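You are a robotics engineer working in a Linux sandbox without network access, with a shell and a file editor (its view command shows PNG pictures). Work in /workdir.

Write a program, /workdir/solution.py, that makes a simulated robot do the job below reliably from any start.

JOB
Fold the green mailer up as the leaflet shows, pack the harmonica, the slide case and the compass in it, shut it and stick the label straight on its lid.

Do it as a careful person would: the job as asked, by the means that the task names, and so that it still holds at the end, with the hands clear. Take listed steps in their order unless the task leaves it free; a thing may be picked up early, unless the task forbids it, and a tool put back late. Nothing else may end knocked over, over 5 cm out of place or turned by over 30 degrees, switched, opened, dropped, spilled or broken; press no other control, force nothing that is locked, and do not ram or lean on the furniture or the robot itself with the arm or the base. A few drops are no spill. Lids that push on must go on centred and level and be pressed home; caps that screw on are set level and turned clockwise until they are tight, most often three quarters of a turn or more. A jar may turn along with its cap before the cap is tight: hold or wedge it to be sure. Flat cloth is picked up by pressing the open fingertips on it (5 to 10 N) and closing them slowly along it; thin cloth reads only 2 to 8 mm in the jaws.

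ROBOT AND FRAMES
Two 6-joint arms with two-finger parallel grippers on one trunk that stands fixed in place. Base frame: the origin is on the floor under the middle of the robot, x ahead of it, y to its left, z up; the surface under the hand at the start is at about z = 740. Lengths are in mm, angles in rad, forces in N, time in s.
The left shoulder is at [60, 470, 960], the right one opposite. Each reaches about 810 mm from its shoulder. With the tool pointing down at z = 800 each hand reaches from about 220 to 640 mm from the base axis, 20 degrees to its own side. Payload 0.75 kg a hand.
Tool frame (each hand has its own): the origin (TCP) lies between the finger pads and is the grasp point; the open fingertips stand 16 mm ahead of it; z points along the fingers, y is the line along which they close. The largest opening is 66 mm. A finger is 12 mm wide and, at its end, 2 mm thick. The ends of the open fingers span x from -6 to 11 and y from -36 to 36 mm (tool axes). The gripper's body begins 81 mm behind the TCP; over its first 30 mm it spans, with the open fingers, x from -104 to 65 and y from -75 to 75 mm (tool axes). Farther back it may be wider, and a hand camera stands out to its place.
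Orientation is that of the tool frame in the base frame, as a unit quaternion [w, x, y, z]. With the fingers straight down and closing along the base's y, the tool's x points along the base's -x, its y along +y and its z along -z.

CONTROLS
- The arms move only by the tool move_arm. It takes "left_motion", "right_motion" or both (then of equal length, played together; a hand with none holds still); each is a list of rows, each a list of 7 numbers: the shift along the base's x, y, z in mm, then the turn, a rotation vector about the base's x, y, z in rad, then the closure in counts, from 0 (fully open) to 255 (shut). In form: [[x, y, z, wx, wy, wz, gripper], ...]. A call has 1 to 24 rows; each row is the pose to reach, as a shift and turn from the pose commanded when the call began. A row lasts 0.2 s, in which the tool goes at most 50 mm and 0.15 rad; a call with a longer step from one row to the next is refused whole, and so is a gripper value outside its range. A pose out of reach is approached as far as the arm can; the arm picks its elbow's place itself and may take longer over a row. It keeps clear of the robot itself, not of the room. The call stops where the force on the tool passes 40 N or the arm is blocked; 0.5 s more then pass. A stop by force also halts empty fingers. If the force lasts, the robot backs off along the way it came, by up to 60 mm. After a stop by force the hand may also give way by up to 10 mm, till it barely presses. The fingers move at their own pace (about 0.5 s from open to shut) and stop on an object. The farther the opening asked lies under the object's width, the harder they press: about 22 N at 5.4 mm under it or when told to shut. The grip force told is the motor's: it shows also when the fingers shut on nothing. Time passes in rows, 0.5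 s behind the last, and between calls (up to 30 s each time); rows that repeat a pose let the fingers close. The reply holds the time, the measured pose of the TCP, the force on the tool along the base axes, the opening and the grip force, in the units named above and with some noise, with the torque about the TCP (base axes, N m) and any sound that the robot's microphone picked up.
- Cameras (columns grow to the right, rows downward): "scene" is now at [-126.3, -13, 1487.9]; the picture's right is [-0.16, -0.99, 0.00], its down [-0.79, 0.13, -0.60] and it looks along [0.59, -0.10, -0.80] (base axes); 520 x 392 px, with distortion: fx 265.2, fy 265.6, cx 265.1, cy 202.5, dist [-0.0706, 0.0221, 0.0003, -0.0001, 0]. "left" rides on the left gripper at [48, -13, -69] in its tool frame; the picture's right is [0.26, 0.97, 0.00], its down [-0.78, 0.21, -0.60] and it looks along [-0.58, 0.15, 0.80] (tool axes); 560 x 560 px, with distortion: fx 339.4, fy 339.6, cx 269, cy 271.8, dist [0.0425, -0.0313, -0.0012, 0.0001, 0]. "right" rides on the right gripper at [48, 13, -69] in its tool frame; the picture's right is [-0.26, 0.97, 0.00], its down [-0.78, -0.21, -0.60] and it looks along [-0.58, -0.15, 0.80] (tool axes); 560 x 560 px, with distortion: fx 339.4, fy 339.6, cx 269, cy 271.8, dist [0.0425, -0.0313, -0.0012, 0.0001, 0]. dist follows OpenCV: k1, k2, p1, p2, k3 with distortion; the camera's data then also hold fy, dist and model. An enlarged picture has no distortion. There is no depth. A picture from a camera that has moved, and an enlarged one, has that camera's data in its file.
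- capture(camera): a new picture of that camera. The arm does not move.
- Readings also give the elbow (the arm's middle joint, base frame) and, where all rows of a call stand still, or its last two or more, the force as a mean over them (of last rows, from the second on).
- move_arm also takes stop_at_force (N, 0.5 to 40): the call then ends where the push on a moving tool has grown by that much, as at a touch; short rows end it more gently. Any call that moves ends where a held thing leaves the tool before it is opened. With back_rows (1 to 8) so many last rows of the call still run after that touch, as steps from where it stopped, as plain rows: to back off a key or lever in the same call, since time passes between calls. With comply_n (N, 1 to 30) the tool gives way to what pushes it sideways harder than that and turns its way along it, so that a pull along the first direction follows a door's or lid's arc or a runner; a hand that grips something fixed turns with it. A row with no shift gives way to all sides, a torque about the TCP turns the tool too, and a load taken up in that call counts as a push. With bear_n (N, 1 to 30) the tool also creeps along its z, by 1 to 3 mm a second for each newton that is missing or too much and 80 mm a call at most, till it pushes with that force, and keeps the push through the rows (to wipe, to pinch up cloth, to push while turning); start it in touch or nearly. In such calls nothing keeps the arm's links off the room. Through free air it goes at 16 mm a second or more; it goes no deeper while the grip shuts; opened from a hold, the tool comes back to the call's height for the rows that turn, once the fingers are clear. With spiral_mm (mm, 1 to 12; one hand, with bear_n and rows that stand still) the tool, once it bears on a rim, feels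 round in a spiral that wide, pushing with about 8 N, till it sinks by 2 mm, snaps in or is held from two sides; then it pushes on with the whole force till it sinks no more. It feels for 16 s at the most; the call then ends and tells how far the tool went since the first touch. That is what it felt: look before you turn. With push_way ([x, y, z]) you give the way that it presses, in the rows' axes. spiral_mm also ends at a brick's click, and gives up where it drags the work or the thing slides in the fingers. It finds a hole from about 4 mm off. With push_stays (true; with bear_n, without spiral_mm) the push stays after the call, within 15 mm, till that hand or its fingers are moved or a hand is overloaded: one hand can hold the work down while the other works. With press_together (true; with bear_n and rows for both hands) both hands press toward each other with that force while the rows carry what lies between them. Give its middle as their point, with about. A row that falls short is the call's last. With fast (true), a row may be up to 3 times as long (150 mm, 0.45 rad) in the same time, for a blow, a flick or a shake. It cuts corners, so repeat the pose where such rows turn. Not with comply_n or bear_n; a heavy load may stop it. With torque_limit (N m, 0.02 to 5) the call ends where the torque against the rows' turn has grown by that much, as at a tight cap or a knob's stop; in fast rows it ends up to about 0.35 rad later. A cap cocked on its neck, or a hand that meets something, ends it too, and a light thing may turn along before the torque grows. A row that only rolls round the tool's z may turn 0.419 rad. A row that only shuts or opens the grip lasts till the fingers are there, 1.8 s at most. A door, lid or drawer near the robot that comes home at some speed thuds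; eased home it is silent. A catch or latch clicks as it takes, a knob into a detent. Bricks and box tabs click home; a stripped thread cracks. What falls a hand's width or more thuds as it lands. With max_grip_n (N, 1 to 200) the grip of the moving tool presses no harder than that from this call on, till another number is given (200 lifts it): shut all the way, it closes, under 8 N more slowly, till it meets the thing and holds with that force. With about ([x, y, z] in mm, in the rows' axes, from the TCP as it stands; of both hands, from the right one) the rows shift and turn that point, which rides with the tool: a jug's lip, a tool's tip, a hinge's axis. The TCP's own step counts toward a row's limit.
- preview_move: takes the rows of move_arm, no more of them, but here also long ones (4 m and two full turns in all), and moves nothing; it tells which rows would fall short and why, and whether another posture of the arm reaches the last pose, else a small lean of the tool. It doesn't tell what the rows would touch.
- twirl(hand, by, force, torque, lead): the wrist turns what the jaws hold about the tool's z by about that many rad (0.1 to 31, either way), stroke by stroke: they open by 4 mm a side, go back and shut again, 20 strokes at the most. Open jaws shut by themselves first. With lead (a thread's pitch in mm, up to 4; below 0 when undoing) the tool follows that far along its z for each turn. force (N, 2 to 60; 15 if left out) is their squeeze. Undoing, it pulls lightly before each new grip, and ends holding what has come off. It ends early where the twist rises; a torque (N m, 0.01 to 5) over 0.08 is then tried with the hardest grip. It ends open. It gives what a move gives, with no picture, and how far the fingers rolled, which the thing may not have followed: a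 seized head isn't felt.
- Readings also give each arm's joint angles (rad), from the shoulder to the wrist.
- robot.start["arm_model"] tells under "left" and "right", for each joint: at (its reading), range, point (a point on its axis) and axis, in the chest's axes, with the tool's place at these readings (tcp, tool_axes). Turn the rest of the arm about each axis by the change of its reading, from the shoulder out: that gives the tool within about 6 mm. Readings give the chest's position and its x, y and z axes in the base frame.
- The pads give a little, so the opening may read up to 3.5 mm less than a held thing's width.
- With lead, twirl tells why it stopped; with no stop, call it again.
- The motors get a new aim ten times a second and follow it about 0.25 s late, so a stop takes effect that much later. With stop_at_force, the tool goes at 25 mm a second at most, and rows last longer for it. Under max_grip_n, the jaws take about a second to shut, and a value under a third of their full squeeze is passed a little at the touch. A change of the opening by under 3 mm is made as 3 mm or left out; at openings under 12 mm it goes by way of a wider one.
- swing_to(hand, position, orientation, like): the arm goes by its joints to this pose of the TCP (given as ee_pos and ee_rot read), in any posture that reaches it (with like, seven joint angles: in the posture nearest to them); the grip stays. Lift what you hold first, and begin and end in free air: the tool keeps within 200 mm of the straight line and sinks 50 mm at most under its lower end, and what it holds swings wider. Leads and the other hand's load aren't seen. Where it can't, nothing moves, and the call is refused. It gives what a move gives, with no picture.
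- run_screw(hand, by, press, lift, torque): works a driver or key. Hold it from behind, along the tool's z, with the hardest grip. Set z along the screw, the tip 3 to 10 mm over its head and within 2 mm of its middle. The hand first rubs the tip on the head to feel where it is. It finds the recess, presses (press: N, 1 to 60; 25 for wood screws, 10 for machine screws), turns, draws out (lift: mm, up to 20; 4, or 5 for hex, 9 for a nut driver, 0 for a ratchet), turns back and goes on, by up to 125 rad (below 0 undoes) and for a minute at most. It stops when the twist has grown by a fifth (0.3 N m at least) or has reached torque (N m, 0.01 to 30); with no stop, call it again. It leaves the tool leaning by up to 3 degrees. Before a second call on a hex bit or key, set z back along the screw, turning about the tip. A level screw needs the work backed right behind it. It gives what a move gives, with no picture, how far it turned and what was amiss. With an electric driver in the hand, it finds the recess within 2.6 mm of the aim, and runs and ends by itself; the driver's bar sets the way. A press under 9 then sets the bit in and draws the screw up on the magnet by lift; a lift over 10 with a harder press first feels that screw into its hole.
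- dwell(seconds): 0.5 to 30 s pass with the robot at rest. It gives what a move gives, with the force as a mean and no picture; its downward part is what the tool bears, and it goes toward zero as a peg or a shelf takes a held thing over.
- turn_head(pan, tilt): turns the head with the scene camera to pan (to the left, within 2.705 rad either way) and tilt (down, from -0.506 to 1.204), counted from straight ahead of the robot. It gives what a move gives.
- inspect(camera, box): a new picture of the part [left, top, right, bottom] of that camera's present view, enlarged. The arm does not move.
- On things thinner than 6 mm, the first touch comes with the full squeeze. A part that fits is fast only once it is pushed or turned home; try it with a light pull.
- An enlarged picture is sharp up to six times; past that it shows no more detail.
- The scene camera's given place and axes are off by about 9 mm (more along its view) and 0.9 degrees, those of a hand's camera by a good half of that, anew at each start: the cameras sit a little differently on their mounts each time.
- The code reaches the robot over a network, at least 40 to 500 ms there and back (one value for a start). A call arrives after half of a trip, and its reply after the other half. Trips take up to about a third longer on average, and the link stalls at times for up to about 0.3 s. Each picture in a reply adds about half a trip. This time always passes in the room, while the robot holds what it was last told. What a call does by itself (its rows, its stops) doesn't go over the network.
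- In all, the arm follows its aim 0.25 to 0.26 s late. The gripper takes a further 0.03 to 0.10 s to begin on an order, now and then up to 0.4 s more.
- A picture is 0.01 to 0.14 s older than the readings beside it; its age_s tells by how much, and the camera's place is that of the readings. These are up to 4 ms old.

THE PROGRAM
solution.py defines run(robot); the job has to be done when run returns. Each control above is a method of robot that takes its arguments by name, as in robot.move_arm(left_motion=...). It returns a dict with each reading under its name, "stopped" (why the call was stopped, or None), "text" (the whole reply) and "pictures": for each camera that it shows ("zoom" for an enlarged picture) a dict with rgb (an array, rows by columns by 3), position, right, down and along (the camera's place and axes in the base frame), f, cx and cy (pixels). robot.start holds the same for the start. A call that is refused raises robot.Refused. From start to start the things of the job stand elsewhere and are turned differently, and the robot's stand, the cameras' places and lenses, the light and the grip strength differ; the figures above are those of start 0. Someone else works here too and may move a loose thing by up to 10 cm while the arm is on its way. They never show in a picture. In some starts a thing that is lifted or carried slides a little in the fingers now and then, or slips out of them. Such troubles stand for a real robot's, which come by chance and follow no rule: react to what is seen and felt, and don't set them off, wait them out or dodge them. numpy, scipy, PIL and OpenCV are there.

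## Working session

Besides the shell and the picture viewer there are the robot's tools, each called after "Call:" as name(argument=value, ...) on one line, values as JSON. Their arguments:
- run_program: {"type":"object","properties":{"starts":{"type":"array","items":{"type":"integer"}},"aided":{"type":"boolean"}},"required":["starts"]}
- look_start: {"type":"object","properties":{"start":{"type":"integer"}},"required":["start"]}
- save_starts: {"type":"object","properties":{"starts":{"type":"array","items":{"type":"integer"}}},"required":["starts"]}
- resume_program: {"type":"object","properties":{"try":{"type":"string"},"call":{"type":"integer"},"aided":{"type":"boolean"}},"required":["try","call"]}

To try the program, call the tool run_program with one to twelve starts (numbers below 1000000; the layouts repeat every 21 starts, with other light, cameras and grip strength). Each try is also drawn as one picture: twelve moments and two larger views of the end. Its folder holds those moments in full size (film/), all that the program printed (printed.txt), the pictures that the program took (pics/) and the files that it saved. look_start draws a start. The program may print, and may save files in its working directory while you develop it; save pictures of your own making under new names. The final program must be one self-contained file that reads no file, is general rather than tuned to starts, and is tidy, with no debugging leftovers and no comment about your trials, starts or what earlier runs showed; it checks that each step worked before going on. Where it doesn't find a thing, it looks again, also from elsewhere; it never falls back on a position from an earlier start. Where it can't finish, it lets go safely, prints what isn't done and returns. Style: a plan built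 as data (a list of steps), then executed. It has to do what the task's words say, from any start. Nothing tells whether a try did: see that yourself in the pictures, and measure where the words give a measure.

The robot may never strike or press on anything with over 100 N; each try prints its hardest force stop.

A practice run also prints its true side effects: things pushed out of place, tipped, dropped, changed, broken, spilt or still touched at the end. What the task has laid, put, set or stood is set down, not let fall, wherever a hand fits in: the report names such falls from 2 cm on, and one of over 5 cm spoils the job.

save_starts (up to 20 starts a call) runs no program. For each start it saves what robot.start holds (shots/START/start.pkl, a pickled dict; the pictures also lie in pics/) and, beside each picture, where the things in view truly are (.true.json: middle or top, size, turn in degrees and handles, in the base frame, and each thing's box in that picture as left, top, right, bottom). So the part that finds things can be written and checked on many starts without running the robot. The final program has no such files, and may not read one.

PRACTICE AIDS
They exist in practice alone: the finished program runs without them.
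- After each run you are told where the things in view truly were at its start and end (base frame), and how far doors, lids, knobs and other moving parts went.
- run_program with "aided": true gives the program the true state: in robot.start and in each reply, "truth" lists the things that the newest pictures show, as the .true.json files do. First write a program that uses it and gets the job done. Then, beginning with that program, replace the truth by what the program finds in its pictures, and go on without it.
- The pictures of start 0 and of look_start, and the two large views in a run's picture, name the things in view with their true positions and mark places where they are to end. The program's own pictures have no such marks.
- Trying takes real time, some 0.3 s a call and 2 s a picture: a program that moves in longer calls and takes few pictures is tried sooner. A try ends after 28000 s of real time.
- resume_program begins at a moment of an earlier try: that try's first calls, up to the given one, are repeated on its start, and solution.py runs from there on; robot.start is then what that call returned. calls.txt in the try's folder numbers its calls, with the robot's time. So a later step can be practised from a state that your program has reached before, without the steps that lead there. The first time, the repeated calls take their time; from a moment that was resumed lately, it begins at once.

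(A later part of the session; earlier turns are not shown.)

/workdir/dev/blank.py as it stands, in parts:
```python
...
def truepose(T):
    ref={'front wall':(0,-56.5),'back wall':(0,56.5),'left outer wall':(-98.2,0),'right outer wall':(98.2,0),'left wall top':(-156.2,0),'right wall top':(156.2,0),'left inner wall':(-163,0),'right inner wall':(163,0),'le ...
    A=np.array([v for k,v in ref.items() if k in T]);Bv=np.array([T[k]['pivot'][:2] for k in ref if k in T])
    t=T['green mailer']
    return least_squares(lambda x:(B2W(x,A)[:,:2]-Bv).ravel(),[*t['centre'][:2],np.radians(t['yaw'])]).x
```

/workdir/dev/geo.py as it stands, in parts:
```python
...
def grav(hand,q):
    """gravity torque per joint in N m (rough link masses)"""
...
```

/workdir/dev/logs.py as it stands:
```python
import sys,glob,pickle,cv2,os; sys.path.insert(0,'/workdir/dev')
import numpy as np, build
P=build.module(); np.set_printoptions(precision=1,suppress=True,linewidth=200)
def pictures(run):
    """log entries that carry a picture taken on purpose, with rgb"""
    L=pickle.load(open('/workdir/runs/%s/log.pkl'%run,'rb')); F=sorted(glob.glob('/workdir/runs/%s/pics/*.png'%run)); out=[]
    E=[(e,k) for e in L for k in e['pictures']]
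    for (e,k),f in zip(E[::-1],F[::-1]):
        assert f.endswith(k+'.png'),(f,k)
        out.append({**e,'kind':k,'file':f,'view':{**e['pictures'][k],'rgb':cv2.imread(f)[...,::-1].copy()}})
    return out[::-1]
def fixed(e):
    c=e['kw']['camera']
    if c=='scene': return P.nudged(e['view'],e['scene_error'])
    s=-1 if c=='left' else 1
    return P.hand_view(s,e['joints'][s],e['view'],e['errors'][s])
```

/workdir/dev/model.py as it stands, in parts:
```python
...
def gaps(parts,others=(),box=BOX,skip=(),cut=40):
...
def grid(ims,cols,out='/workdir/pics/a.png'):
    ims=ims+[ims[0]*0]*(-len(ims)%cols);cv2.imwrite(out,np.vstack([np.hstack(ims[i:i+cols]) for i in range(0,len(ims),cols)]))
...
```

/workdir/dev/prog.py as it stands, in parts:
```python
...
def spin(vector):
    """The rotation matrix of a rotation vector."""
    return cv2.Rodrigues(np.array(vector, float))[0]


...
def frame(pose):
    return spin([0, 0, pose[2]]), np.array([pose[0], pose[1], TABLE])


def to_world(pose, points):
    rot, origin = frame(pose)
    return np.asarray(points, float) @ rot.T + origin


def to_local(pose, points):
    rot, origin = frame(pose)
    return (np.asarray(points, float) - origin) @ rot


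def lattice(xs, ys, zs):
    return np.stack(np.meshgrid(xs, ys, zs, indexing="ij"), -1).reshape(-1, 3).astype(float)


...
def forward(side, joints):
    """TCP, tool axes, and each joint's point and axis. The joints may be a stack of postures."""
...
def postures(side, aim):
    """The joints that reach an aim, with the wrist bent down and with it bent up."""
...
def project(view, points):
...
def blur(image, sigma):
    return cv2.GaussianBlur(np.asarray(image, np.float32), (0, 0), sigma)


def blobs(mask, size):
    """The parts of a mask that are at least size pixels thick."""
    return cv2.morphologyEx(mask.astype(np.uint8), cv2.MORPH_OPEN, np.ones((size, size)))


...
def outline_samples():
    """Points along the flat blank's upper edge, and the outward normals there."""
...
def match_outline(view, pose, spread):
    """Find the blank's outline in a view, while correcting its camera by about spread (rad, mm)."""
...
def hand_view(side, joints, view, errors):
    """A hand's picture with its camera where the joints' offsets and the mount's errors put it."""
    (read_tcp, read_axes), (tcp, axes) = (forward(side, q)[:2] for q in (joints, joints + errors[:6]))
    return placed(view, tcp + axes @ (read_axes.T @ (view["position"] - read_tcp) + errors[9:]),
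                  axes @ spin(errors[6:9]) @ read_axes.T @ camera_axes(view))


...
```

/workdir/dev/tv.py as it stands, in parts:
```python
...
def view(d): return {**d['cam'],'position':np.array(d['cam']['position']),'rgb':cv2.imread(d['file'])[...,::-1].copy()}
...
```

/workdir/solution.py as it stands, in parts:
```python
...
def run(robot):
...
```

View /workdir/pics/a.png

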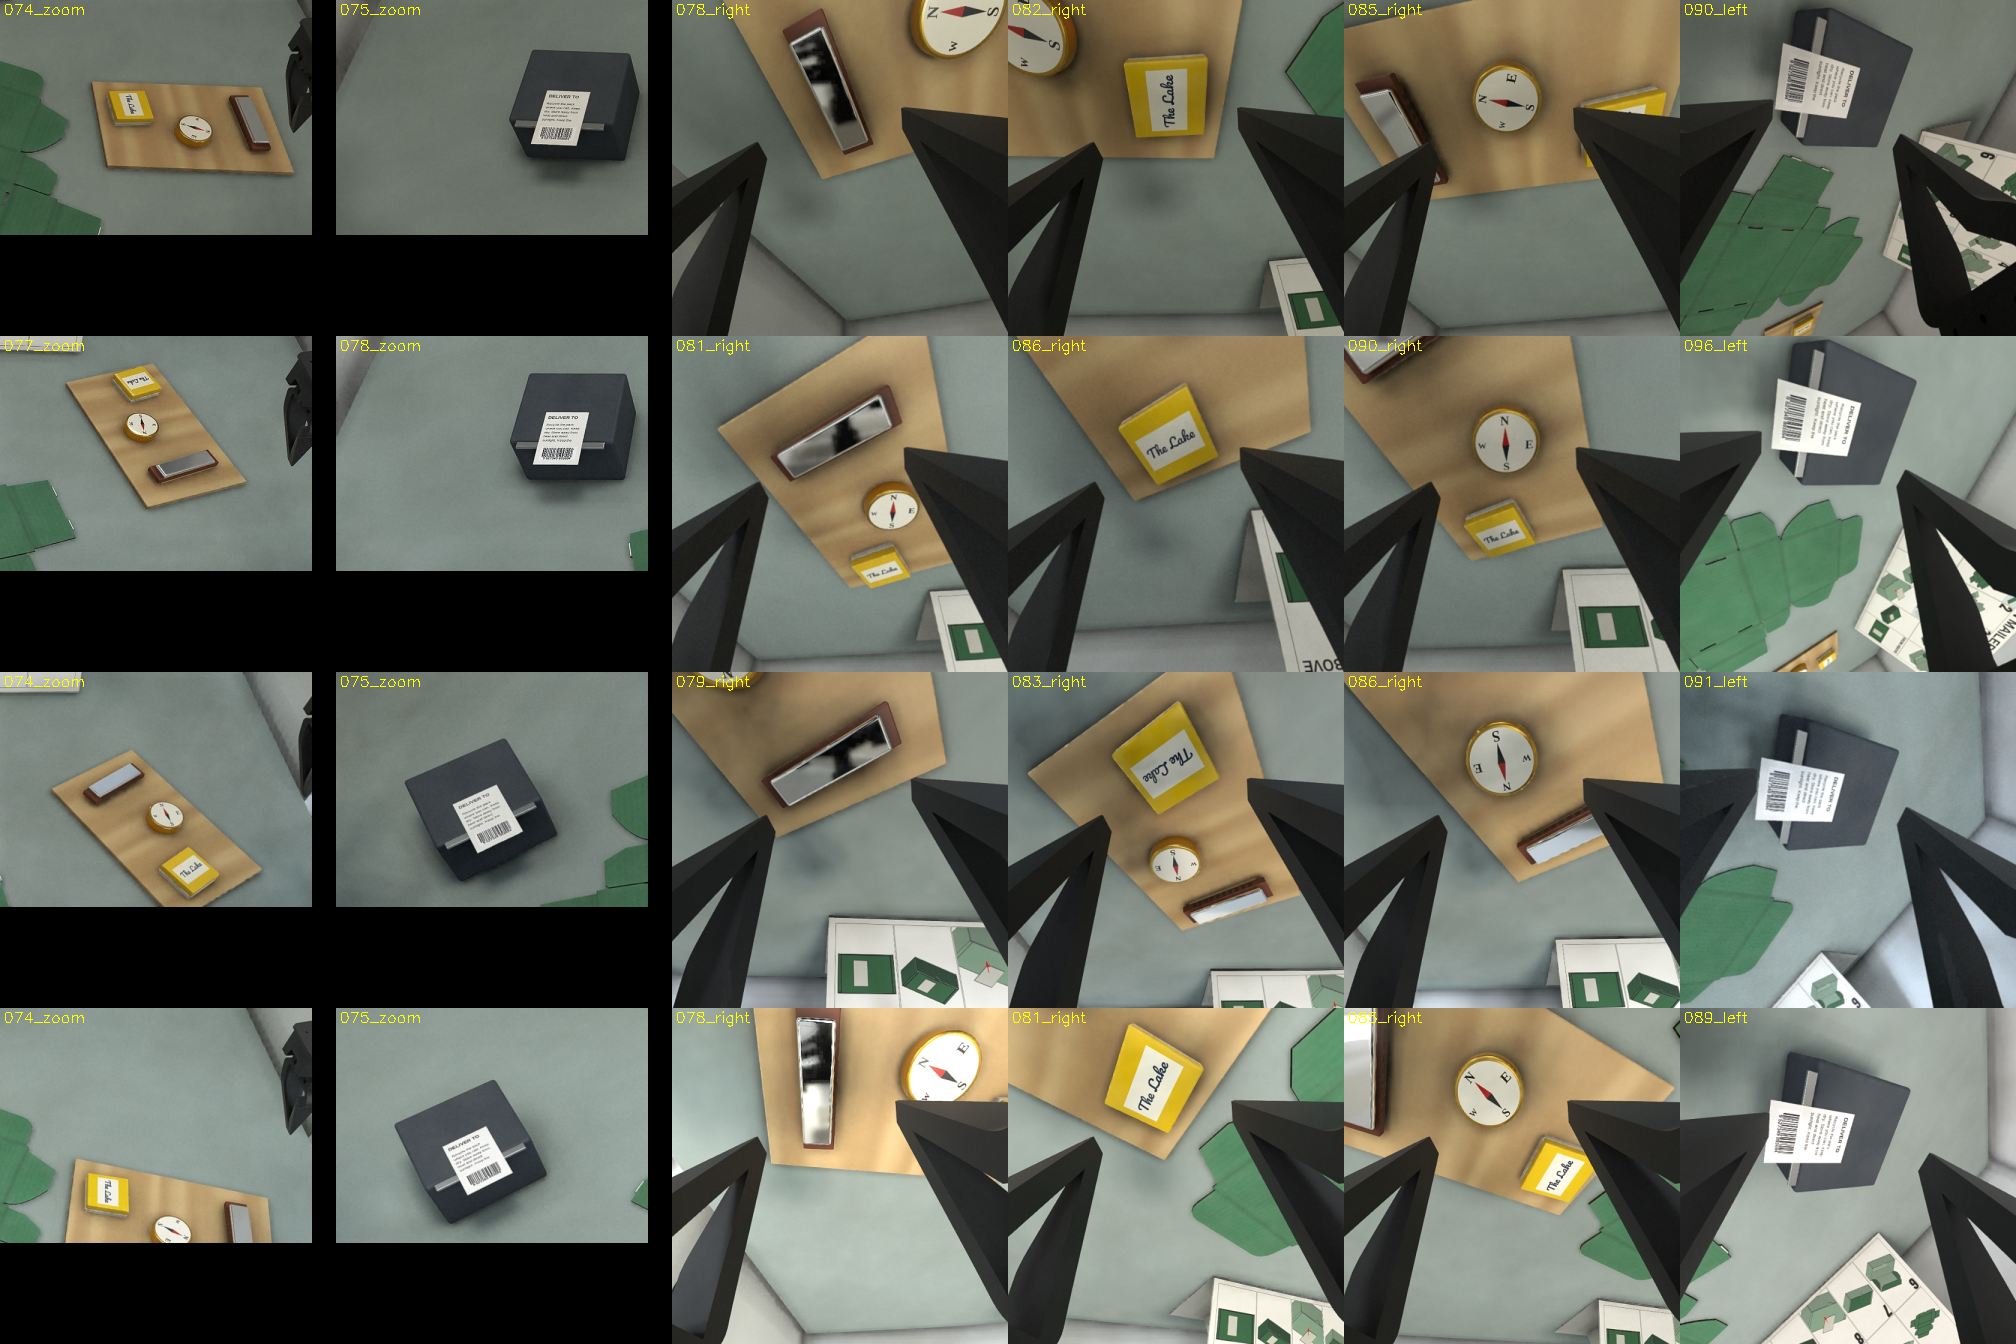

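```bash
cd /workdir; cat > dev/ca.py <<'E'
from logs import *
from scipy.optimize import least_squares
import blank,geo
def load(r):
    E=pictures(r); fin=[e for e in E if e['where'].startswith('look')][0]
    pose=np.array([fin['state']['x'],fin['state']['y'],np.radians(fin['state']['yaw'])]); tp=blank.truepose({k:v for k,v in fin['T'].items() if v['n']==fin['n']})
    S=[]
    for e in E:
        if e['where'].startswith('survey') and e['kind'] in('left','right'):
            s=-1 if e['kind']=='left' else 1
            m=P.match_outline(P.hand_view(s,e['joints'][s],e['view'],fin['errors'][s]),pose,(.08,15))
            if m: S.append((s,e['joints'][s],{k:v for k,v in e['view'].items() if k!='rgb'},m))
    return dict(S=S,pose=pose,true=tp,errors=fin['errors'])
if __name__=='__main__':
    D={r:load(r) for r in sys.argv[1:]}; pickle.dump(D,open('/workdir/dev/cal.pkl','wb'))
    for r,d in D.items():
        print(r,len(d['S']))
        for s,q,v,m in d['S']:
            c=P.hand_view(s,q,v,d['errors'][s]); tcp,R=P.forward(s,q+d['errors'][s][:6])[:2]; tip=tcp+R@P.TIP
            res=((P.project(c,P.to_world(d['pose'],m.points))-m.pixels)*m.normals).sum(1)
            print('  ',s,len(m.points),'rms px %.2f'%res.std(),'tip',P.spin(m.change[:3])@(tip-c['position'])+c['position']+m.change[3:]-tip,'rot',np.degrees(m.change[:3]))
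E
python3 dev/ca.py 071_start0 071_start3 071_start6 071_start17
```

```text
071_start0 12
   -1 167 rms px 0.56 tip [-2.1 -2.1 -0.4] rot [ 0.4 -0.4  0.2]
   -1 193 rms px 0.52 tip [-0.  -1.7  2. ] rot [0.5 0.1 0.1]
   -1 178 rms px 0.51 tip [-0.6 -0.4  0.6] rot [ 0.2 -0.1  0.1]
   -1 115 rms px 0.56 tip [ 1.6 -2.9  3.9] rot [0.2 0.6 0.3]
   -1 220 rms px 0.63 tip [ 0.6 -1.5  2.1] rot [0.4 0.2 0.1]
   1 177 rms px 0.48 tip [-0.6  1.6  0.6] rot [-0.3 -0.  -0.2]
   1 133 rms px 0.36 tip [1.7 0.8 0.8] rot [-0.2  0.3  0.1]
   1 172 rms px 0.52 tip [0.9 0.1 0. ] rot [0.  0.1 0. ]
   1 169 rms px 0.44 tip [-0.4  1.1 -0.3] rot [-0.2 -0.1 -0. ]
   1 106 rms px 0.39 tip [ 0.1  0.2 -0.5] rot [0.  0.1 0.1]
   1 209 rms px 0.45 tip [-0.1 -0.2 -0.1] rot [0.  0.1 0. ]
   1 202 rms px 0.43 tip [0.7 0.1 0.3] rot [-0.1  0.1  0. ]
071_start3 12
   -1 141 rms px 0.45 tip [0.4 0.  0.6] rot [-0.1  0.1  0. ]
   -1 136 rms px 0.43 tip [ 1.3 -0.   0.8] rot [ 0.   0.3 -0.1]
   -1 172 rms px 0.50 tip [0.4 0.1 0.7] rot [0.1 0.2 0. ]
   -1 161 rms px 0.56 tip [ 0.   2.  -0.4] rot [-0.3  0.   0.1]
   -1 204 rms px 0.55 tip [ 1.   0.6 -0.1] rot [-0.1  0.1 -0.1]
   1 174 rms px 0.49 tip [-0.8  0.  -1.7] rot [-0.1 -0.4  0. ]
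   1 187 rms px 0.47 tip [0.1 0.8 0.4] rot [-0.2  0.1  0. ]
   1 213 rms px 0.57 tip [ 0.3  0.5 -1.2] rot [ 0.1 -0.  -0. ]
   1 137 rms px 0.37 tip [-0.3  0.5  0.4] rot [-0.1 -0.1 -0. ]
   1 68 rms px 0.62 tip [-1.3 -1.4 -1.2] rot [ 0.4 -0.5  0. ]
   1 211 rms px 0.43 tip [ 0.6 -0.7 -0.9] rot [ 0.2 -0.   0.1]
   1 210 rms px 0.58 tip [ 1.5  0.4 -0. ] rot [-0.   0.3  0.1]
071_start6 12
   -1 142 rms px 0.35 tip [-0.2 -0.1 -0. ] rot [ 0. -0.  0.]
   -1 110 rms px 0.45 tip [ 1.2 -0.7  0.7] rot [ 0.1  0.3 -0.1]
   -1 144 rms px 0.38 tip [ 0.2 -0.1  0.3] rot [ 0.   0.1 -0. ]
   -1 147 rms px 0.52 tip [-0.6  1.5 -0.2] rot [-0.3 -0.1  0.1]
   -1 64 rms px 0.49 tip [-0.9  0.4 -1.1] rot [-0.2 -0.2  0. ]
   -1 144 rms px 0.37 tip [0.1 0.3 0.4] rot [-0.   0.2  0. ]
   -1 155 rms px 0.58 tip [1.  0.2 0. ] rot [-0.   0.1 -0.1]
   1 137 rms px 0.47 tip [ 1.3 -0.8 -0.2] rot [0.2 0.2 0. ]
   1 143 rms px 0.44 tip [0.5 0.1 0.3] rot [-0.1  0.1  0.1]
   1 188 rms px 0.39 tip [ 1.2 -0.5 -0.7] rot [0.2 0.1 0.2]
   1 136 rms px 0.63 tip [ 1.4 -3.3 -0.5] rot [0.6 0.3 0. ]
   1 142 rms px 0.53 tip [ 0.7 -1.3 -0.7] rot [0.3 0.1 0.2]
071_start17 11
   -1 159 rms px 0.42 tip [ 0.5  0.7 -0.3] rot [-0.2  0.   0. ]
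   -1 134 rms px 0.36 tip [-0.2 -0.8  1.1] rot [0.2 0.  0.1]
   -1 174 rms px 0.43 tip [-0.1 -0.4 -0.3] rot [ 0.1 -0.1  0. ]
   -1 127 rms px 0.48 tip [1.5 0.1 3. ] rot [-0.4  0.4  0.2]
   -1 173 rms px 0.47 tip [ 0.8 -0.1  0.3] rot [ 0.1  0.2 -0. ]
   1 115 rms px 0.34 tip [-1.1 -0.5 -0.6] rot [-0.  -0.3  0.1]
   1 87 rms px 0.41 tip [0.2 0.9 0.9] rot [-0.2  0.2 -0.1]
   1 156 rms px 0.39 tip [0.5 0.2 0. ] rot [-0.1  0.1  0.1]
   1 143 rms px 0.60 tip [-0.4  3.3  0.5] rot [-0.5 -0.1 -0.1]
   1 183 rms px 0.32 tip [-0.6 -0.3  0.5] rot [-0.   0.  -0.1]
   1 143 rms px 0.39 tip [0.6 0.5 1. ] rot [-0.2  0.2  0. ]
```

```bash
cd /workdir; cat > dev/cb.py <<'E'
from logs import *
from scipy.optimize import least_squares
import geo
D=pickle.load(open('/workdir/dev/cal.pkl','rb'))
spread=np.r_[np.radians([.5,.5,.7,2.5,2.5,2.5]),[.008]*3,[3]*3]
def fit(d,pin=False,flex=None,sp=spread,w=20,scale=False):
    G=[geo.grav(P.HAND[s],q) for s,q,v,m in d['S']]
    def res(x,data=False):
        err={-1:x[3:15],1:x[15:27]}; pr=[(x[:3]-d['true'])/([.01,.01,1e-4] if pin else [20,20,.03]),x[3:15]/sp,x[15:27]/sp,x[27:33]/(flex if flex is not None else 1e-7),x[33:]/(.01 if scale else 1e-7)]; o=[]
        for (s,q,v,m),g in zip(d['S'],G):
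            e=err[s].copy(); e[:6]+=x[27:33]*(g-[0,np.mean([a[1] for a in G]),np.mean([a[2] for a in G]),0,0,0])
            o.append(((P.project(P.hand_view(s,q,v,e),P.to_world(x[:3],m.points*[1+x[33],1+x[34],1]))-m.pixels)*m.normals).sum(1)*np.sqrt(w/len(m.points)))
        return np.concatenate(o) if data else np.concatenate(pr+o)
    x=least_squares(res,np.r_[d['pose'],d['errors'][-1],d['errors'][1],np.zeros(8)],x_scale=np.r_[1,1,.003,([.003]*9+[1]*3)*2,[.001]*8]).x
    return x,(res(x,True)**2).sum()*20/w
if __name__=='__main__':
  for r,d in D.items():
    print(r)
    for name,kw in (('free',{}),('pin',dict(pin=True)),('w200',dict(w=200)),('scale',dict(scale=True)),('flex',dict(flex=.02)),('flex pin',dict(flex=.02,pin=True))):
        x,c=fit(d,**kw); print('  %-9s'%name,'cost %.1f'%c,'shift',(x[:3]-d['true'])*[1,1,57.3],np.degrees(x[3:9]),np.degrees(x[15:21]),'flex',np.degrees(x[28:32]).round(2).tolist(),x[33:]*100)
E
python3 dev/cb.py
```

```text
071_start0
  free      cost 60.2 shift [5.5 2.9 0. ] [ 1.2 -0.   0.1 -4.3 -1.7  2. ] [-0.4 -0.1 -0.2  1.5 -1.3  3. ] flex [-0.0, -0.0, -0.0, -0.0] [ 0. -0.]
  pin       cost 169.9 shift [ 0.  0. -0.] [ 1.7 -0.3  0.4 -4.2 -1.7  2.5] [-0.3 -0.7  0.7  1.7 -1.5  2.9] flex [0.0, 0.0, 0.0, -0.0] [-0. -0.]
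  w200      cost 57.7 shift [ 5.7  2.6 -0. ] [ 1.2  0.4 -0.4 -4.3 -1.5  2. ] [-0.4 -0.1 -0.1  1.5 -1.3  3.1] flex [-0.0, -0.0, -0.0, 0.0] [ 0. -0.]
  scale     cost 47.7 shift [5.3 3.4 0.1] [ 1.1 -0.   0.1 -4.3 -1.6  2.1] [-0.3 -0.1 -0.2  1.5 -1.3  3. ] flex [-0.0, -0.0, 0.0, 0.0] [-0.  -0.5]
  flex      cost 56.3 shift [6.4 3.3 0. ] [ 1.1 -0.   0.  -4.3 -1.6  1.9] [-0.4  0.1 -0.5  1.5 -1.2  2.9] flex [-0.02, -0.05, -0.01, 0.06] [ 0. -0.]
  flex pin  cost 115.2 shift [ 0.  0. -0.] [ 1.8 -0.4  0.5 -4.3 -1.7  2.6] [-0.3 -0.8  0.8  1.7 -1.5  3. ] flex [0.03, 0.01, 0.72, -0.08] [ 0. -0.]
071_start3
  free      cost 72.4 shift [7.9 1.3 0.3] [-1.2 -0.2  0.1  2.1 -1.2  1. ] [ 0.2  0.2 -0.1 -0.5 -2.5 -0.6] flex [0.0, -0.0, -0.0, -0.0] [ 0. -0.]
  pin       cost 236.9 shift [0. 0. 0.] [-0.6 -0.7  0.6  2.2 -1.2  1.2] [ 0.7 -0.7  1.  -0.4 -2.5  0.2] flex [0.0, 0.0, 0.0, -0.0] [ 0. -0.]
  w200      cost 72.0 shift [8.  1.5 0.3] [-1.2 -0.3  0.1  2.1 -1.2  0.9] [ 0.2  0.3 -0.1 -0.5 -2.5 -0.6] flex [0.0, -0.0, -0.0, -0.0] [ 0. -0.]
  scale     cost 56.7 shift [7.3 0.7 0.3] [-1.1 -0.2  0.   2.1 -1.2  1. ] [ 0.2  0.5 -0.3 -0.5 -2.4 -0.5] flex [0.0, 0.0, -0.0, 0.0] [-0.5 -0.7]
  flex      cost 68.5 shift [7.3 1.3 0.3] [-1.2 -0.3  0.2  2.1 -1.2  1. ] [ 0.2  0.2 -0.  -0.5 -2.5 -0.6] flex [0.02, -0.0, -0.08, -0.21] [ 0. -0.]
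  flex pin  cost 139.7 shift [ 0. -0.  0.] [-0.5 -0.9  0.9  2.1 -1.3  1.3] [ 0.6 -0.7  1.1 -0.3 -2.6  0.1] flex [0.08, -0.04, 0.59, -0.38] [ 0. -0.]
071_start6
  free      cost 57.5 shift [ 4.9 -4.5 -0.6] [-0.2 -0.1 -0.   2.8 -2.9  3.7] [-1.8 -0.5  0.1  2.9  0.9 -0.3] flex [0.0, -0.0, 0.0, -0.0] [-0. -0.]
  pin       cost 148.2 shift [ 0. -0.  0.] [-0.3 -1.4  1.5  3.1 -3.2  4. ] [-1.1 -0.2 -0.2  2.8  0.8 -0.2] flex [0.0, 0.0, 0.0, -0.0] [-0. -0.]
  w200      cost 56.5 shift [ 5.2 -4.8 -0.6] [-0.2 -0.  -0.1  2.8 -2.9  3.7] [-1.8 -0.7  0.3  2.9  0.8 -0.2] flex [0.0, -0.0, 0.0, -0.0] [-0. -0.]
  scale     cost 51.0 shift [ 4.8 -3.7 -0.5] [-0.2 -0.  -0.   2.8 -2.9  3.7] [-1.6 -0.3 -0.1  2.9  0.9 -0.3] flex [0.0, 0.0, 0.0, -0.0] [-0.5 -0.5]
  flex      cost 49.9 shift [ 3.6 -4.3 -0.6] [-0.2 -0.2  0.1  2.9 -2.9  3.6] [-1.7 -0.7  0.3  2.9  0.9 -0.3] flex [0.03, -0.08, 0.38, -0.07] [-0. -0.]
  flex pin  cost 97.9 shift [ 0. -0. -0.] [-0.4 -1.3  1.4  3.1 -3.   3.9] [-1.1 -0.4 -0.1  2.7  0.9 -0.2] flex [0.03, -0.08, 1.03, -0.08] [-0. -0.]
071_start17
  free      cost 42.9 shift [ 4.8 -5.4 -0.6] [ 0.4  0.6 -0.7  1.  -2.8  1.8] [ 0.4  0.4 -0.3 -4.9  0.8 -1.2] flex [-0.0, -0.0, 0.0, 0.0] [ 0. -0.]
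  pin       cost 97.5 shift [ 0. -0. -0.] [ 0.4 -0.8  0.9  1.3 -2.9  2.2] [ 1.3  0.5 -0.5 -4.9  0.8 -0.9] flex [-0.0, -0.0, 0.0, 0.0] [ 0. -0.]
  w200      cost 42.3 shift [ 4.9 -5.6 -0.6] [ 0.4  0.5 -0.7  0.9 -2.8  1.9] [ 0.4  0.4 -0.3 -4.9  0.8 -1.2] flex [-0.0, -0.0, 0.0, 0.0] [ 0. -0.]
  scale     cost 38.9 shift [ 4.5 -5.2 -0.5] [ 0.4  0.5 -0.6  1.  -2.8  1.8] [ 0.5  0.4 -0.3 -4.9  0.8 -1.2] flex [-0.0, -0.0, 0.0, 0.0] [ 0.1 -0.2]
  flex      cost 37.3 shift [ 5.2 -5.  -0.6] [ 0.3  0.5 -0.6  1.  -2.8  1.8] [ 0.5  0.6 -0.5 -4.9  0.9 -1.2] flex [-0.04, 0.06, -0.05, 0.02] [ 0. -0.]
  flex pin  cost 83.3 shift [ 0. -0. -0.] [ 0.4 -0.9  1.   1.3 -2.9  2.2] [ 1.3  0.6 -0.7 -4.9  0.9 -0.9] flex [-0.02, -0.03, 0.34, 0.26] [ 0. -0.]
```

```bash
cd /workdir; cat > dev/cc.py <<'E'
from logs import *
from scipy.optimize import least_squares
D=pickle.load(open('/workdir/dev/cal.pkl','rb'))
spread=np.r_[np.radians([.5,.5,.7,2.5,2.5,2.5]),[.008]*3,[3]*3]
PS,NS=P.outline_samples()
def fit(d,free):
    names=['z','inset','sx','sy','tx','ty','f']; sp=np.array([dict(z=5,inset=1,sx=.01,sy=.01,tx=.01,ty=.01,f=.01)[n] if n in free else 1e-8 for n in names])
    N=[NS[np.argmin(((m.points[:,None]-PS)**2).sum(-1),1)] for *_,m in d['S']]
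    def res(x,data=False):
        err={-1:x[3:15],1:x[15:27]}; y=dict(zip(names,x[27:]*sp)); pr=[(x[:3]-d['true'])/[20,20,.03],x[3:15]/spread,x[15:27]/spread,x[27:]]; o=[]
        for (s,q,v,m),n in zip(d['S'],N):
            X=(m.points-y['inset']*n)*[1+y['sx'],1+y['sy'],1]; X[:,2]+=y['z']+X[:,0]*y['tx']+X[:,1]*y['ty']
            o.append(((P.project(P.hand_view(s,q,{**v,'f':v['f']*(1+y['f']),'fy':v['fy']*(1+y['f'])},err[s]),P.to_world(x[:3],X))-m.pixels)*m.normals).sum(1)*np.sqrt(20/len(m.points)))
        return np.concatenate(o) if data else np.concatenate(pr+o)
    x=least_squares(res,np.r_[d['pose'],d['errors'][-1],d['errors'][1],np.zeros(7)],x_scale=np.r_[1,1,.003,([.003]*9+[1]*3)*2,[.1]*7]).x
    # tip height change for a hand pointing down at the blank
    dz=[]
    for s,e in ((-1,x[3:9]),(1,x[15:21])):
        q=P.postures(s,P.Aim(np.array([350,-s*100,740.]),P.DOWN))[0]-d['errors'][s][:6]; tcp,R=P.forward(s,q+e)[:2]; dz.append(P.to_local(x[:3],tcp+R@P.TIP)-P.to_local(d['pose'],[350,-s*100,740.])-[0,0,x[27]*sp[0]])
    return x,(res(x,True)**2).sum(),{n:round(float(v),3) for n,v in zip(names,x[27:]*sp) if n in free},np.array(dz).ravel()
for r,d in D.items():
    print(r)
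    for free in ([],['z'],['inset'],['inset','z'],['inset','z','sx','sy'],['inset','z','tx','ty'],['inset','f']):
        x,c,y,dz=fit(d,free); print('  cost %.1f'%c,(x[:3]-d['true'])*[1,1,57.3],y,dz)
E
python3 dev/cc.py
```

```text
071_start0
  cost 60.2 [5.5 2.9 0. ] {} [-0.  -0.   0.3  0.  -0.   0.3]
  cost 59.2 [5.7 3.1 0. ] {'z': -1.499} [-0.1 -0.3  1.2  0.4 -0.1  1. ]
  cost 59.4 [5.5 2.9 0. ] {'inset': -0.088} [-0.  -0.   0.3  0.1  0.   0.3]
  cost 58.0 [5.7 3.1 0. ] {'z': -1.679, 'inset': -0.119} [-0.1 -0.3  1.3  0.5 -0.1  1.1]
  cost 46.1 [5.4 3.5 0.1] {'z': -0.456, 'inset': -0.158, 'sx': -0.001, 'sy': -0.005} [-0.1  0.3  0.2  0.2 -0.3  0.7]
  cost 47.9 [4.4 3.3 0.1] {'z': -2.803, 'inset': -0.089, 'tx': 0.005, 'ty': -0.004} [-0.3 -0.1  1.6  0.5  0.   0. ]
  cost 59.3 [5.5 2.9 0. ] {'inset': -0.088, 'f': 0.0} [-0.  -0.   0.3  0.1  0.   0.3]
071_start3
  cost 72.4 [7.9 1.3 0.3] {} [-0.   0.   0.3  0.   0.   0.3]
  cost 72.1 [7.9 1.3 0.3] {'z': -0.492} [-0.1 -0.1  0.7  0.1 -0.1  0.6]
  cost 70.5 [7.8 1.2 0.3] {'inset': 0.167} [ 0.1 -0.   0.2 -0.1  0.1  0.1]
  cost 70.3 [7.9 1.2 0.3] {'z': -0.292, 'inset': 0.164} [ 0.  -0.1  0.4 -0.1  0.   0.3]
  cost 56.1 [7.1 0.6 0.3] {'z': 1.063, 'inset': -0.016, 'sx': -0.005, 'sy': -0.008} [ 0.4 -0.2 -0.5 -0.8  0.7 -1.8]
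  cost 69.8 [7.8 1.3 0.3] {'z': -0.304, 'inset': 0.176, 'tx': -0.001, 'ty': -0.0} [ 0.1 -0.   0.2 -0.1 -0.   0.4]
  cost 63.9 [7.6 1.1 0.3] {'inset': 0.147, 'f': 0.004} [ 0.1 -0.   0.3 -0.1  0.1  0.7]
071_start6
  cost 57.5 [ 4.9 -4.5 -0.6] {} [ 0.   0.   0.3 -0.   0.   0.4]
  cost 57.5 [ 5.  -4.6 -0.6] {'z': -0.302} [-0.1 -0.   0.5  0.  -0.   0.5]
  cost 56.7 [ 5.  -4.4 -0.6] {'inset': 0.119} [ 0.1 -0.   0.3 -0.  -0.   0.3]
  cost 56.7 [ 5.  -4.4 -0.6] {'z': -0.053, 'inset': 0.118} [ 0.1 -0.   0.3 -0.  -0.   0.3]
  cost 49.2 [ 4.4 -3.3 -0.5] {'z': 1.623, 'inset': -0.021, 'sx': -0.006, 'sy': -0.007} [ 1.2  0.1 -0.6 -0.4  0.2 -1.7]
  cost 51.7 [ 6.6 -4.3 -0.5] {'z': 0.155, 'inset': 0.07, 'tx': 0.001, 'ty': 0.004} [-0.  -0.   0.8  0.2 -0.4  0.5]
  cost 56.7 [ 5.  -4.4 -0.6] {'inset': 0.122, 'f': 0.001} [ 0.1 -0.   0.3 -0.  -0.   0.3]
071_start17
  cost 42.9 [ 4.8 -5.4 -0.6] {} [ 0.  -0.   0.3  0.  -0.   0.3]
  cost 42.3 [ 4.9 -5.4 -0.6] {'z': -0.554} [-0.  -0.1  0.5  0.2 -0.1  0.6]
  cost 41.3 [ 4.5 -5.2 -0.6] {'inset': -0.211} [-0.1  0.   0.6  0.1  0.1  0.6]
  cost 40.6 [ 4.7 -5.2 -0.6] {'z': -0.733, 'inset': -0.217} [-0.1 -0.1  0.9  0.3  0.   1. ]
  cost 37.2 [ 4.4 -5.1 -0.5] {'z': 0.082, 'inset': -0.194, 'sx': 0.0, 'sy': -0.002} [-0.1  0.3  0.3  0.1 -0.1  0.4]
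  cost 40.3 [ 4.7 -5.2 -0.6] {'z': -0.668, 'inset': -0.196, 'tx': -0.001, 'ty': -0.001} [-0.1 -0.1  0.6  0.3 -0.   1.2]
  cost 40.7 [ 4.6 -5.2 -0.6] {'inset': -0.215, 'f': -0.001} [-0.1  0.   0.5  0.1  0.1  0.6]
```

```bash
cd /workdir; cat > dev/cd.py <<'E'
from logs import *
D=pickle.load(open('/workdir/dev/cal.pkl','rb')); PS,NS=P.outline_samples()
segs=[(np.array(a,float),np.array(b,float)) for run in P.HALF_OUTLINE for a,b in zip(run,run[1:])]
def seg(p):
    p=np.array([abs(p[0]),p[1]]); d=[np.linalg.norm(a+np.clip((p-a)@(b-a)/((b-a)@(b-a)),0,1)*(b-a)-p) for a,b in segs]; return np.argmin(d)
SG=np.array([seg(p) for p in PS]); R={}
for r,d in D.items():
    for s,q,v,m in d['S']:
        i=np.argmin(((m.points[:,None]-PS)**2).sum(-1),1); c=P.hand_view(s,q,v,d['errors'][s])
        u=P.project(c,P.to_world(d['pose'],m.points)); k=((P.project(c,P.to_world(d['pose'],m.points+NS[i]))-u)*m.normals).sum(1)
        e=((m.pixels-u)*m.normals).sum(1)/k; facing=((c['position']-P.to_world(d['pose'],m.points))*(NS[i]@P.frame(d['pose'])[0].T)).sum(1)>0
        for a,b,f in zip(SG[i],e,facing): R.setdefault(a,[]).append((b,f))
for k in sorted(R):
    a=np.array(R[k]); print(segs[k][0],segs[k][1],len(a),'out by %.2f sd %.2f'%(np.median(a[:,0]),a[:,0].std()),'facing %.2f away %.2f'%(np.median(a[a[:,1]>0,0]) if (a[:,1]>0).any() else 9,np.median(a[a[:,1]==0,0]) if (a[:,1]==0).any() else 9))
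E
python3 dev/cd.py
```

```text
[  11.  -115.3] [  96.  -115.3] 637 out by -0.14 sd 0.37 facing 0.20 away -0.15
[  96.  -113.8] [ 122.5 -111.8] 159 out by -0.49 sd 0.36 facing -0.39 away -0.50
[ 122.5 -111.8] [148.  -97.8] 191 out by -0.26 sd 0.42 facing -0.39 away -0.25
[148.  -97.8] [148.  -63.5] 278 out by 0.10 sd 0.55 facing 0.06 away 0.18
[145.  -60.5] [130.  -60.5] 112 out by -0.02 sd 0.48 facing -0.15 away 0.09
[150. -58.] [158. -58.] 46 out by 0.27 sd 0.42 facing 0.28 away 0.27
[158. -54.] [220.5 -51. ] 560 out by 0.13 sd 0.38 facing 0.19 away 0.09
[220.5 -51. ] [220.5  51. ] 900 out by 0.15 sd 0.88 facing -0.09 away 0.25
[220.5  51. ] [158.  54.] 720 out by 0.12 sd 0.49 facing 0.06 away 0.14
[158.  58.] [150.  58.] 61 out by 0.23 sd 0.45 facing 0.12 away 0.25
[148.   63.5] [148.   97.8] 437 out by 0.11 sd 0.56 facing 0.11 away 0.11
[148.   97.8] [122.5 111.8] 406 out by -0.32 sd 0.60 facing -0.45 away -0.32
[122.5 111.8] [104.  113.2] 213 out by -0.60 sd 0.45 facing -0.68 away -0.59
[105.  123.5] [115.  133.5] 140 out by 0.12 sd 0.50 facing 0.09 away 0.17
[115.  133.5] [126.  147.5] 197 out by 0.66 sd 0.47 facing 0.63 away 0.69
[126.  147.5] [137. 164.] 254 out by 0.06 sd 0.58 facing -0.00 away 0.17
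[137. 164.] [137.  201.5] 431 out by -0.35 sd 0.68 facing -0.30 away -0.38
[137.  201.5] [ 89. 218.] 498 out by 0.41 sd 0.92 facing 9.00 away 0.41
[ 89. 218.] [ 88.5 225.5] 42 out by -0.74 sd 0.90 facing -0.11 away -0.83
[ 83. 226.] [ 83. 254.] 268 out by -0.25 sd 0.71 facing -0.20 away -0.30
[ 83. 254.] [ 81.  263.5] 41 out by 0.16 sd 0.77 facing -0.23 away 0.23
[ 81.  263.5] [ 76. 271.] 40 out by 0.31 sd 0.92 facing 9.00 away 0.31
[ 76. 271.] [ 68.5 276. ] 41 out by 0.46 sd 1.19 facing 9.00 away 0.46
[ 68.5 276. ] [ 59. 278.] 38 out by -0.06 sd 0.90 facing 9.00 away -0.06
[ 59. 278.] [  0. 278.] 591 out by -0.36 sd 1.06 facing 9.00 away -0.36
```

```bash
cd /workdir; cat > src/40_things.py <<'E'
# ---------------------------------------------------------------- finding the other things

class Block(namedtuple("Block", "pose size base")):
    """An upright box that stands base mm above the table. Its length lies along its frame's x."""

    def points(self):
        spans = [np.linspace(-s / 2, s / 2, int(s / 12) + 2) for s in self.size]
        return to_world(self.pose, lattice(*spans) + [0, 0, self.base + self.size[2] / 2])

    def covers(self, point):
        return (abs(to_local(self.pose, point)[:2]) < np.array(self.size[:2]) / 2).all()


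Patch = namedtuple("Patch", "pose length width fullness")
ITEMS = {"harmonica": (100, 27, 18), "slide case": (54, 54, 17), "compass": (50, 50, 16)}
BOARD_TOP = 8
LABEL_SIZE = (50, 76, 1)
FEEDER_SIZE = (120, 118, 75)
FEEDER_BEHIND_LABEL = 45


class TopView:
    """The colours of a picture on a level grid, height mm above the table, between two corners."""

    def __init__(self, view, corners, height, pitch=.5):
        (x0, y0), (x1, y1) = corners
        self.pitch = pitch
        self.grid = np.stack(np.meshgrid(np.arange(x0, x1, pitch), np.arange(y0, y1, pitch), [TABLE + height]), -1)[:, :, 0]
        pixels = np.float32(project(view, self.grid))
        pixels[(self.grid - view["position"]) @ view["along"] < 30] = -9
        red, green, blue = cv2.split(cv2.remap(blur(view["rgb"], .7), pixels, None, cv2.INTER_LINEAR))
        self.light = (red + green + blue) / 3
        self.yellow = (np.minimum(red, green) - blue) / (self.light + 10)
        self.red = (red - green) / (self.light + 10)

    def patches(self, mask, thinnest, gap):
        """The rectangles round the parts of a mask that are thick enough, joined over gaps."""
        mask = blobs(mask, int(thinnest / self.pitch))
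        count, labels = cv2.connectedComponents(cv2.dilate(mask, np.ones((int(gap / self.pitch) + 1,) * 2)))
        found = []
        for k in range(1, count):
            hull = cv2.convexHull(np.float32(self.grid[(labels == k) & (mask > 0)][:, :2]))
            (x, y), (a, b), angle = cv2.minAreaRect(hull)
            found.append(Patch(np.array([x, y, np.radians(angle + 90 * (a < b))]), max(a, b), min(a, b),
                               cv2.contourArea(hull) / (a * b + 1)))
        return found


def best_patch(patches, length, width, tolerance):
    def misfit(patch):
        return max(abs(patch.length - length), abs(patch.width - width))

    return min((p for p in patches if misfit(p) < tolerance), key=misfit, default=None)


def find_item(view, name, corners, base):
    """The pose of an item: the harmonica by its red comb, the others by their yellow outlines."""
    length, width, height = ITEMS[name]
    top = TopView(view, corners, base + height * (.75 if name == "slide case" else .5))
    yellow = top.yellow > .62
    if name == "harmonica":
        near_yellow = cv2.dilate(blobs(yellow, 3), np.ones((45, 45)))
        patches = top.patches((top.red > .45) & (top.yellow < .3) & (near_yellow == 0), 1.5, 90)
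    else:
        patches = [p for p in top.patches(yellow, 1.5, 8) if (p.fullness > .87) == (name == "slide case")]
    patch = best_patch(patches, length + 4, width + 4, 13)
    return patch and patch.pose


def find_label(view, corners):
    """The pose of the label on its feeder, with y along it from its free end."""
    top = TopView(view, corners, FEEDER_SIZE[2])
    paper = cv2.morphologyEx(top.light, cv2.MORPH_CLOSE, np.ones((7, 7)))
    for share in (.85, .9, .78, .7):
        patch = best_patch(top.patches(paper > share * np.percentile(paper, 99.5), 1.5, 0), *LABEL_SIZE[1::-1], 4)
        if patch:
            return np.array([*patch.pose[:2], (patch.pose[2] + np.pi / 2) % np.pi - np.pi])
    return None


def find_board(view, corners):
    top = TopView(view, corners, BOARD_TOP, 2)
    patches = top.patches((top.yellow > .17) & (top.red > .08), 10, 0)
    return max((p for p in patches if 200 < p.length < 300), key=lambda p: p.width, default=None)


def find_things(job):
    pass


E
cat > dev/td.py <<'E'
from logs import *
import time
for r in sys.argv[1:]:
    E=pictures(r); fin=[e for e in E if e['where'].startswith('look')][0]; sh=E[-1]['shift']; T=E[-1]['T']
    def err(p,name,per):
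        if p is None: return None
        c=np.array(T[name]['centre'][:2]); b=np.array([fin['state']['x'],fin['state']['y']]); c=c+sh[:2]+np.radians(sh[2])*np.array([-(c-b)[1],(c-b)[0]])
        return np.r_[p[:2]-c,(np.degrees(p[2])-T[name]['yaw']-sh[2]+per/2)%per-per/2]
    R=((250,-600),(720,-180)); L=((260,160),(560,500)); print(r)
    for k,(name,per) in enumerate((('harmonica',180),('slide case',90),('compass',1))):
        c=np.array(T[name]['centre'][:2]); near=(c-110,c+110); t=time.time()
        print('  ',name,*[err(P.find_item(fixed(E[i]),name,C,8),name,per) for i,C in ((-11,R),(-10,R),(-8+2*k,near),(-7+2*k,near))],'%.1fs'%(time.time()-t))
    c=np.array(T['label']['centre'][:2]); near=(c-70,c+70)
    print('   label',*[err(P.find_label(fixed(E[i]),C),'label',360) for i,C in ((-11,L),(-9,L),(-2,near),(-1,near))])
    b=P.find_board(fixed(E[-11]),R); print('   board',b and (err(b.pose,'keepsake board',90),round(b.length),round(b.width)))
E
python3 dev/td.py 071_start0 071_start3 071_start6 071_start17
```

```text
071_start0
   harmonica None None None None 0.2s
   slide case None [ 1.8 -1.9 -0. ] [ 1.3 -1.6 -0. ] [ 1.6 -1.   0.2] 0.1s
   compass None None None None 0.1s
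   label [ 1.5  3.7 -0.5] [0.7 2.3 0.1] [0.8 2.3 0.1] [0.3 2.3 0. ]
   board (array([1.3, 0.3, 0.1]), 263, 167)
071_start3
   harmonica None None None None 0.1s
   slide case None [ 2.1 -1.8  0. ] [ 1.3 -1.8 -0.2] [ 0.7 -4.  -0.1] 0.1s
   compass [100.6 -15.7   0.1] None None [ 89.8 -19.9  -0.4] 0.1s
   label [ 4.1  3.3 -0.3] [ 2.3  1.8 -0.3] [ 1.8  1.8 -0.3] [0.1 0.2 0.4]
   board (array([0.9, 1.4, 0.1]), 263, 163)
071_start6
   harmonica None None None None 0.1s
   slide case None [ 1.4 -2.4 -0. ] [ 1.1 -2.5  0.3] [-1.4  1.9 -0.2] 0.1s
   compass None None None None 0.1s
   label [3.5 3.4 0.7] [2.3 2.2 0. ] [ 2.2  2.  -0.1] [ 1.7 -0.7  0.1]
   board (array([ 1.3, -0.5,  0.3]), 259, 162)
071_start17
   harmonica None None None None 0.1s
   slide case None [ 1.  -2.8  0.3] [ 0.8 -2.7  0.3] [-0.  -2.3  0.5] 0.1s
   compass None None None None 0.1s
   label [ 4.2  3.8 -0.3] [2.1 2.  0.4] [1.9 2.  0.4] [ 2.9 -1.1  0.1]
   board (array([ 0.1, -0.1,  0.2]), 257, 161)
```

```bash
cd /workdir; cat > dev/te.py <<'E'
from logs import *
rows=[]
for r in sys.argv[1:]:
    E=pictures(r); T=E[-1]['T']; row=[]
    for k,name in enumerate(('harmonica','slide case','compass')):
        c=np.array(T[name]['centre'][:2])+E[-1]['shift'][:2]
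        for i in (-10,-7+2*k):
            t=P.TopView(fixed(E[i]),(c-65,c+65),17)
            row.append(np.uint8(np.clip(np.dstack([t.light/255*.6,t.yellow,t.red]),0,1)*255))
            if i==-10: print(r,name,'wood y %.2f r %.2f'%(np.median(t.yellow),np.median(t.red)),'max y %.2f r %.2f'%(np.percentile(t.yellow,99),np.percentile(t.red,99)))
    rows.append(np.hstack([a[:260,:260] for a in row]))
cv2.imwrite('/workdir/pics/a.png',np.vstack(rows))
E
python3 dev/te.py 071_start0 071_start3 071_start6 071_start17
```

```text
071_start0 harmonica wood y 0.31 r 0.21 max y 0.35 r 0.59
071_start0 slide case wood y 0.32 r 0.21 max y 1.03 r 0.50
071_start0 compass wood y 0.32 r 0.22 max y 1.02 r 0.56
071_start3 harmonica wood y 0.29 r 0.18 max y 0.77 r 0.54
071_start3 slide case wood y 0.30 r 0.18 max y 0.94 r 0.32
071_start3 compass wood y 0.30 r 0.19 max y 0.77 r 0.54
071_start6 harmonica wood y 0.28 r 0.17 max y 0.33 r 0.53
071_start6 slide case wood y 0.30 r 0.18 max y 0.88 r 0.30
071_start6 compass wood y 0.29 r 0.18 max y 0.77 r 0.54
071_start17 harmonica wood y 0.00 r 0.00 max y 0.30 r 0.47
071_start17 slide case wood y 0.28 r 0.16 max y 1.03 r 0.25
071_start17 compass wood y 0.26 r 0.14 max y 1.02 r 0.36
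```

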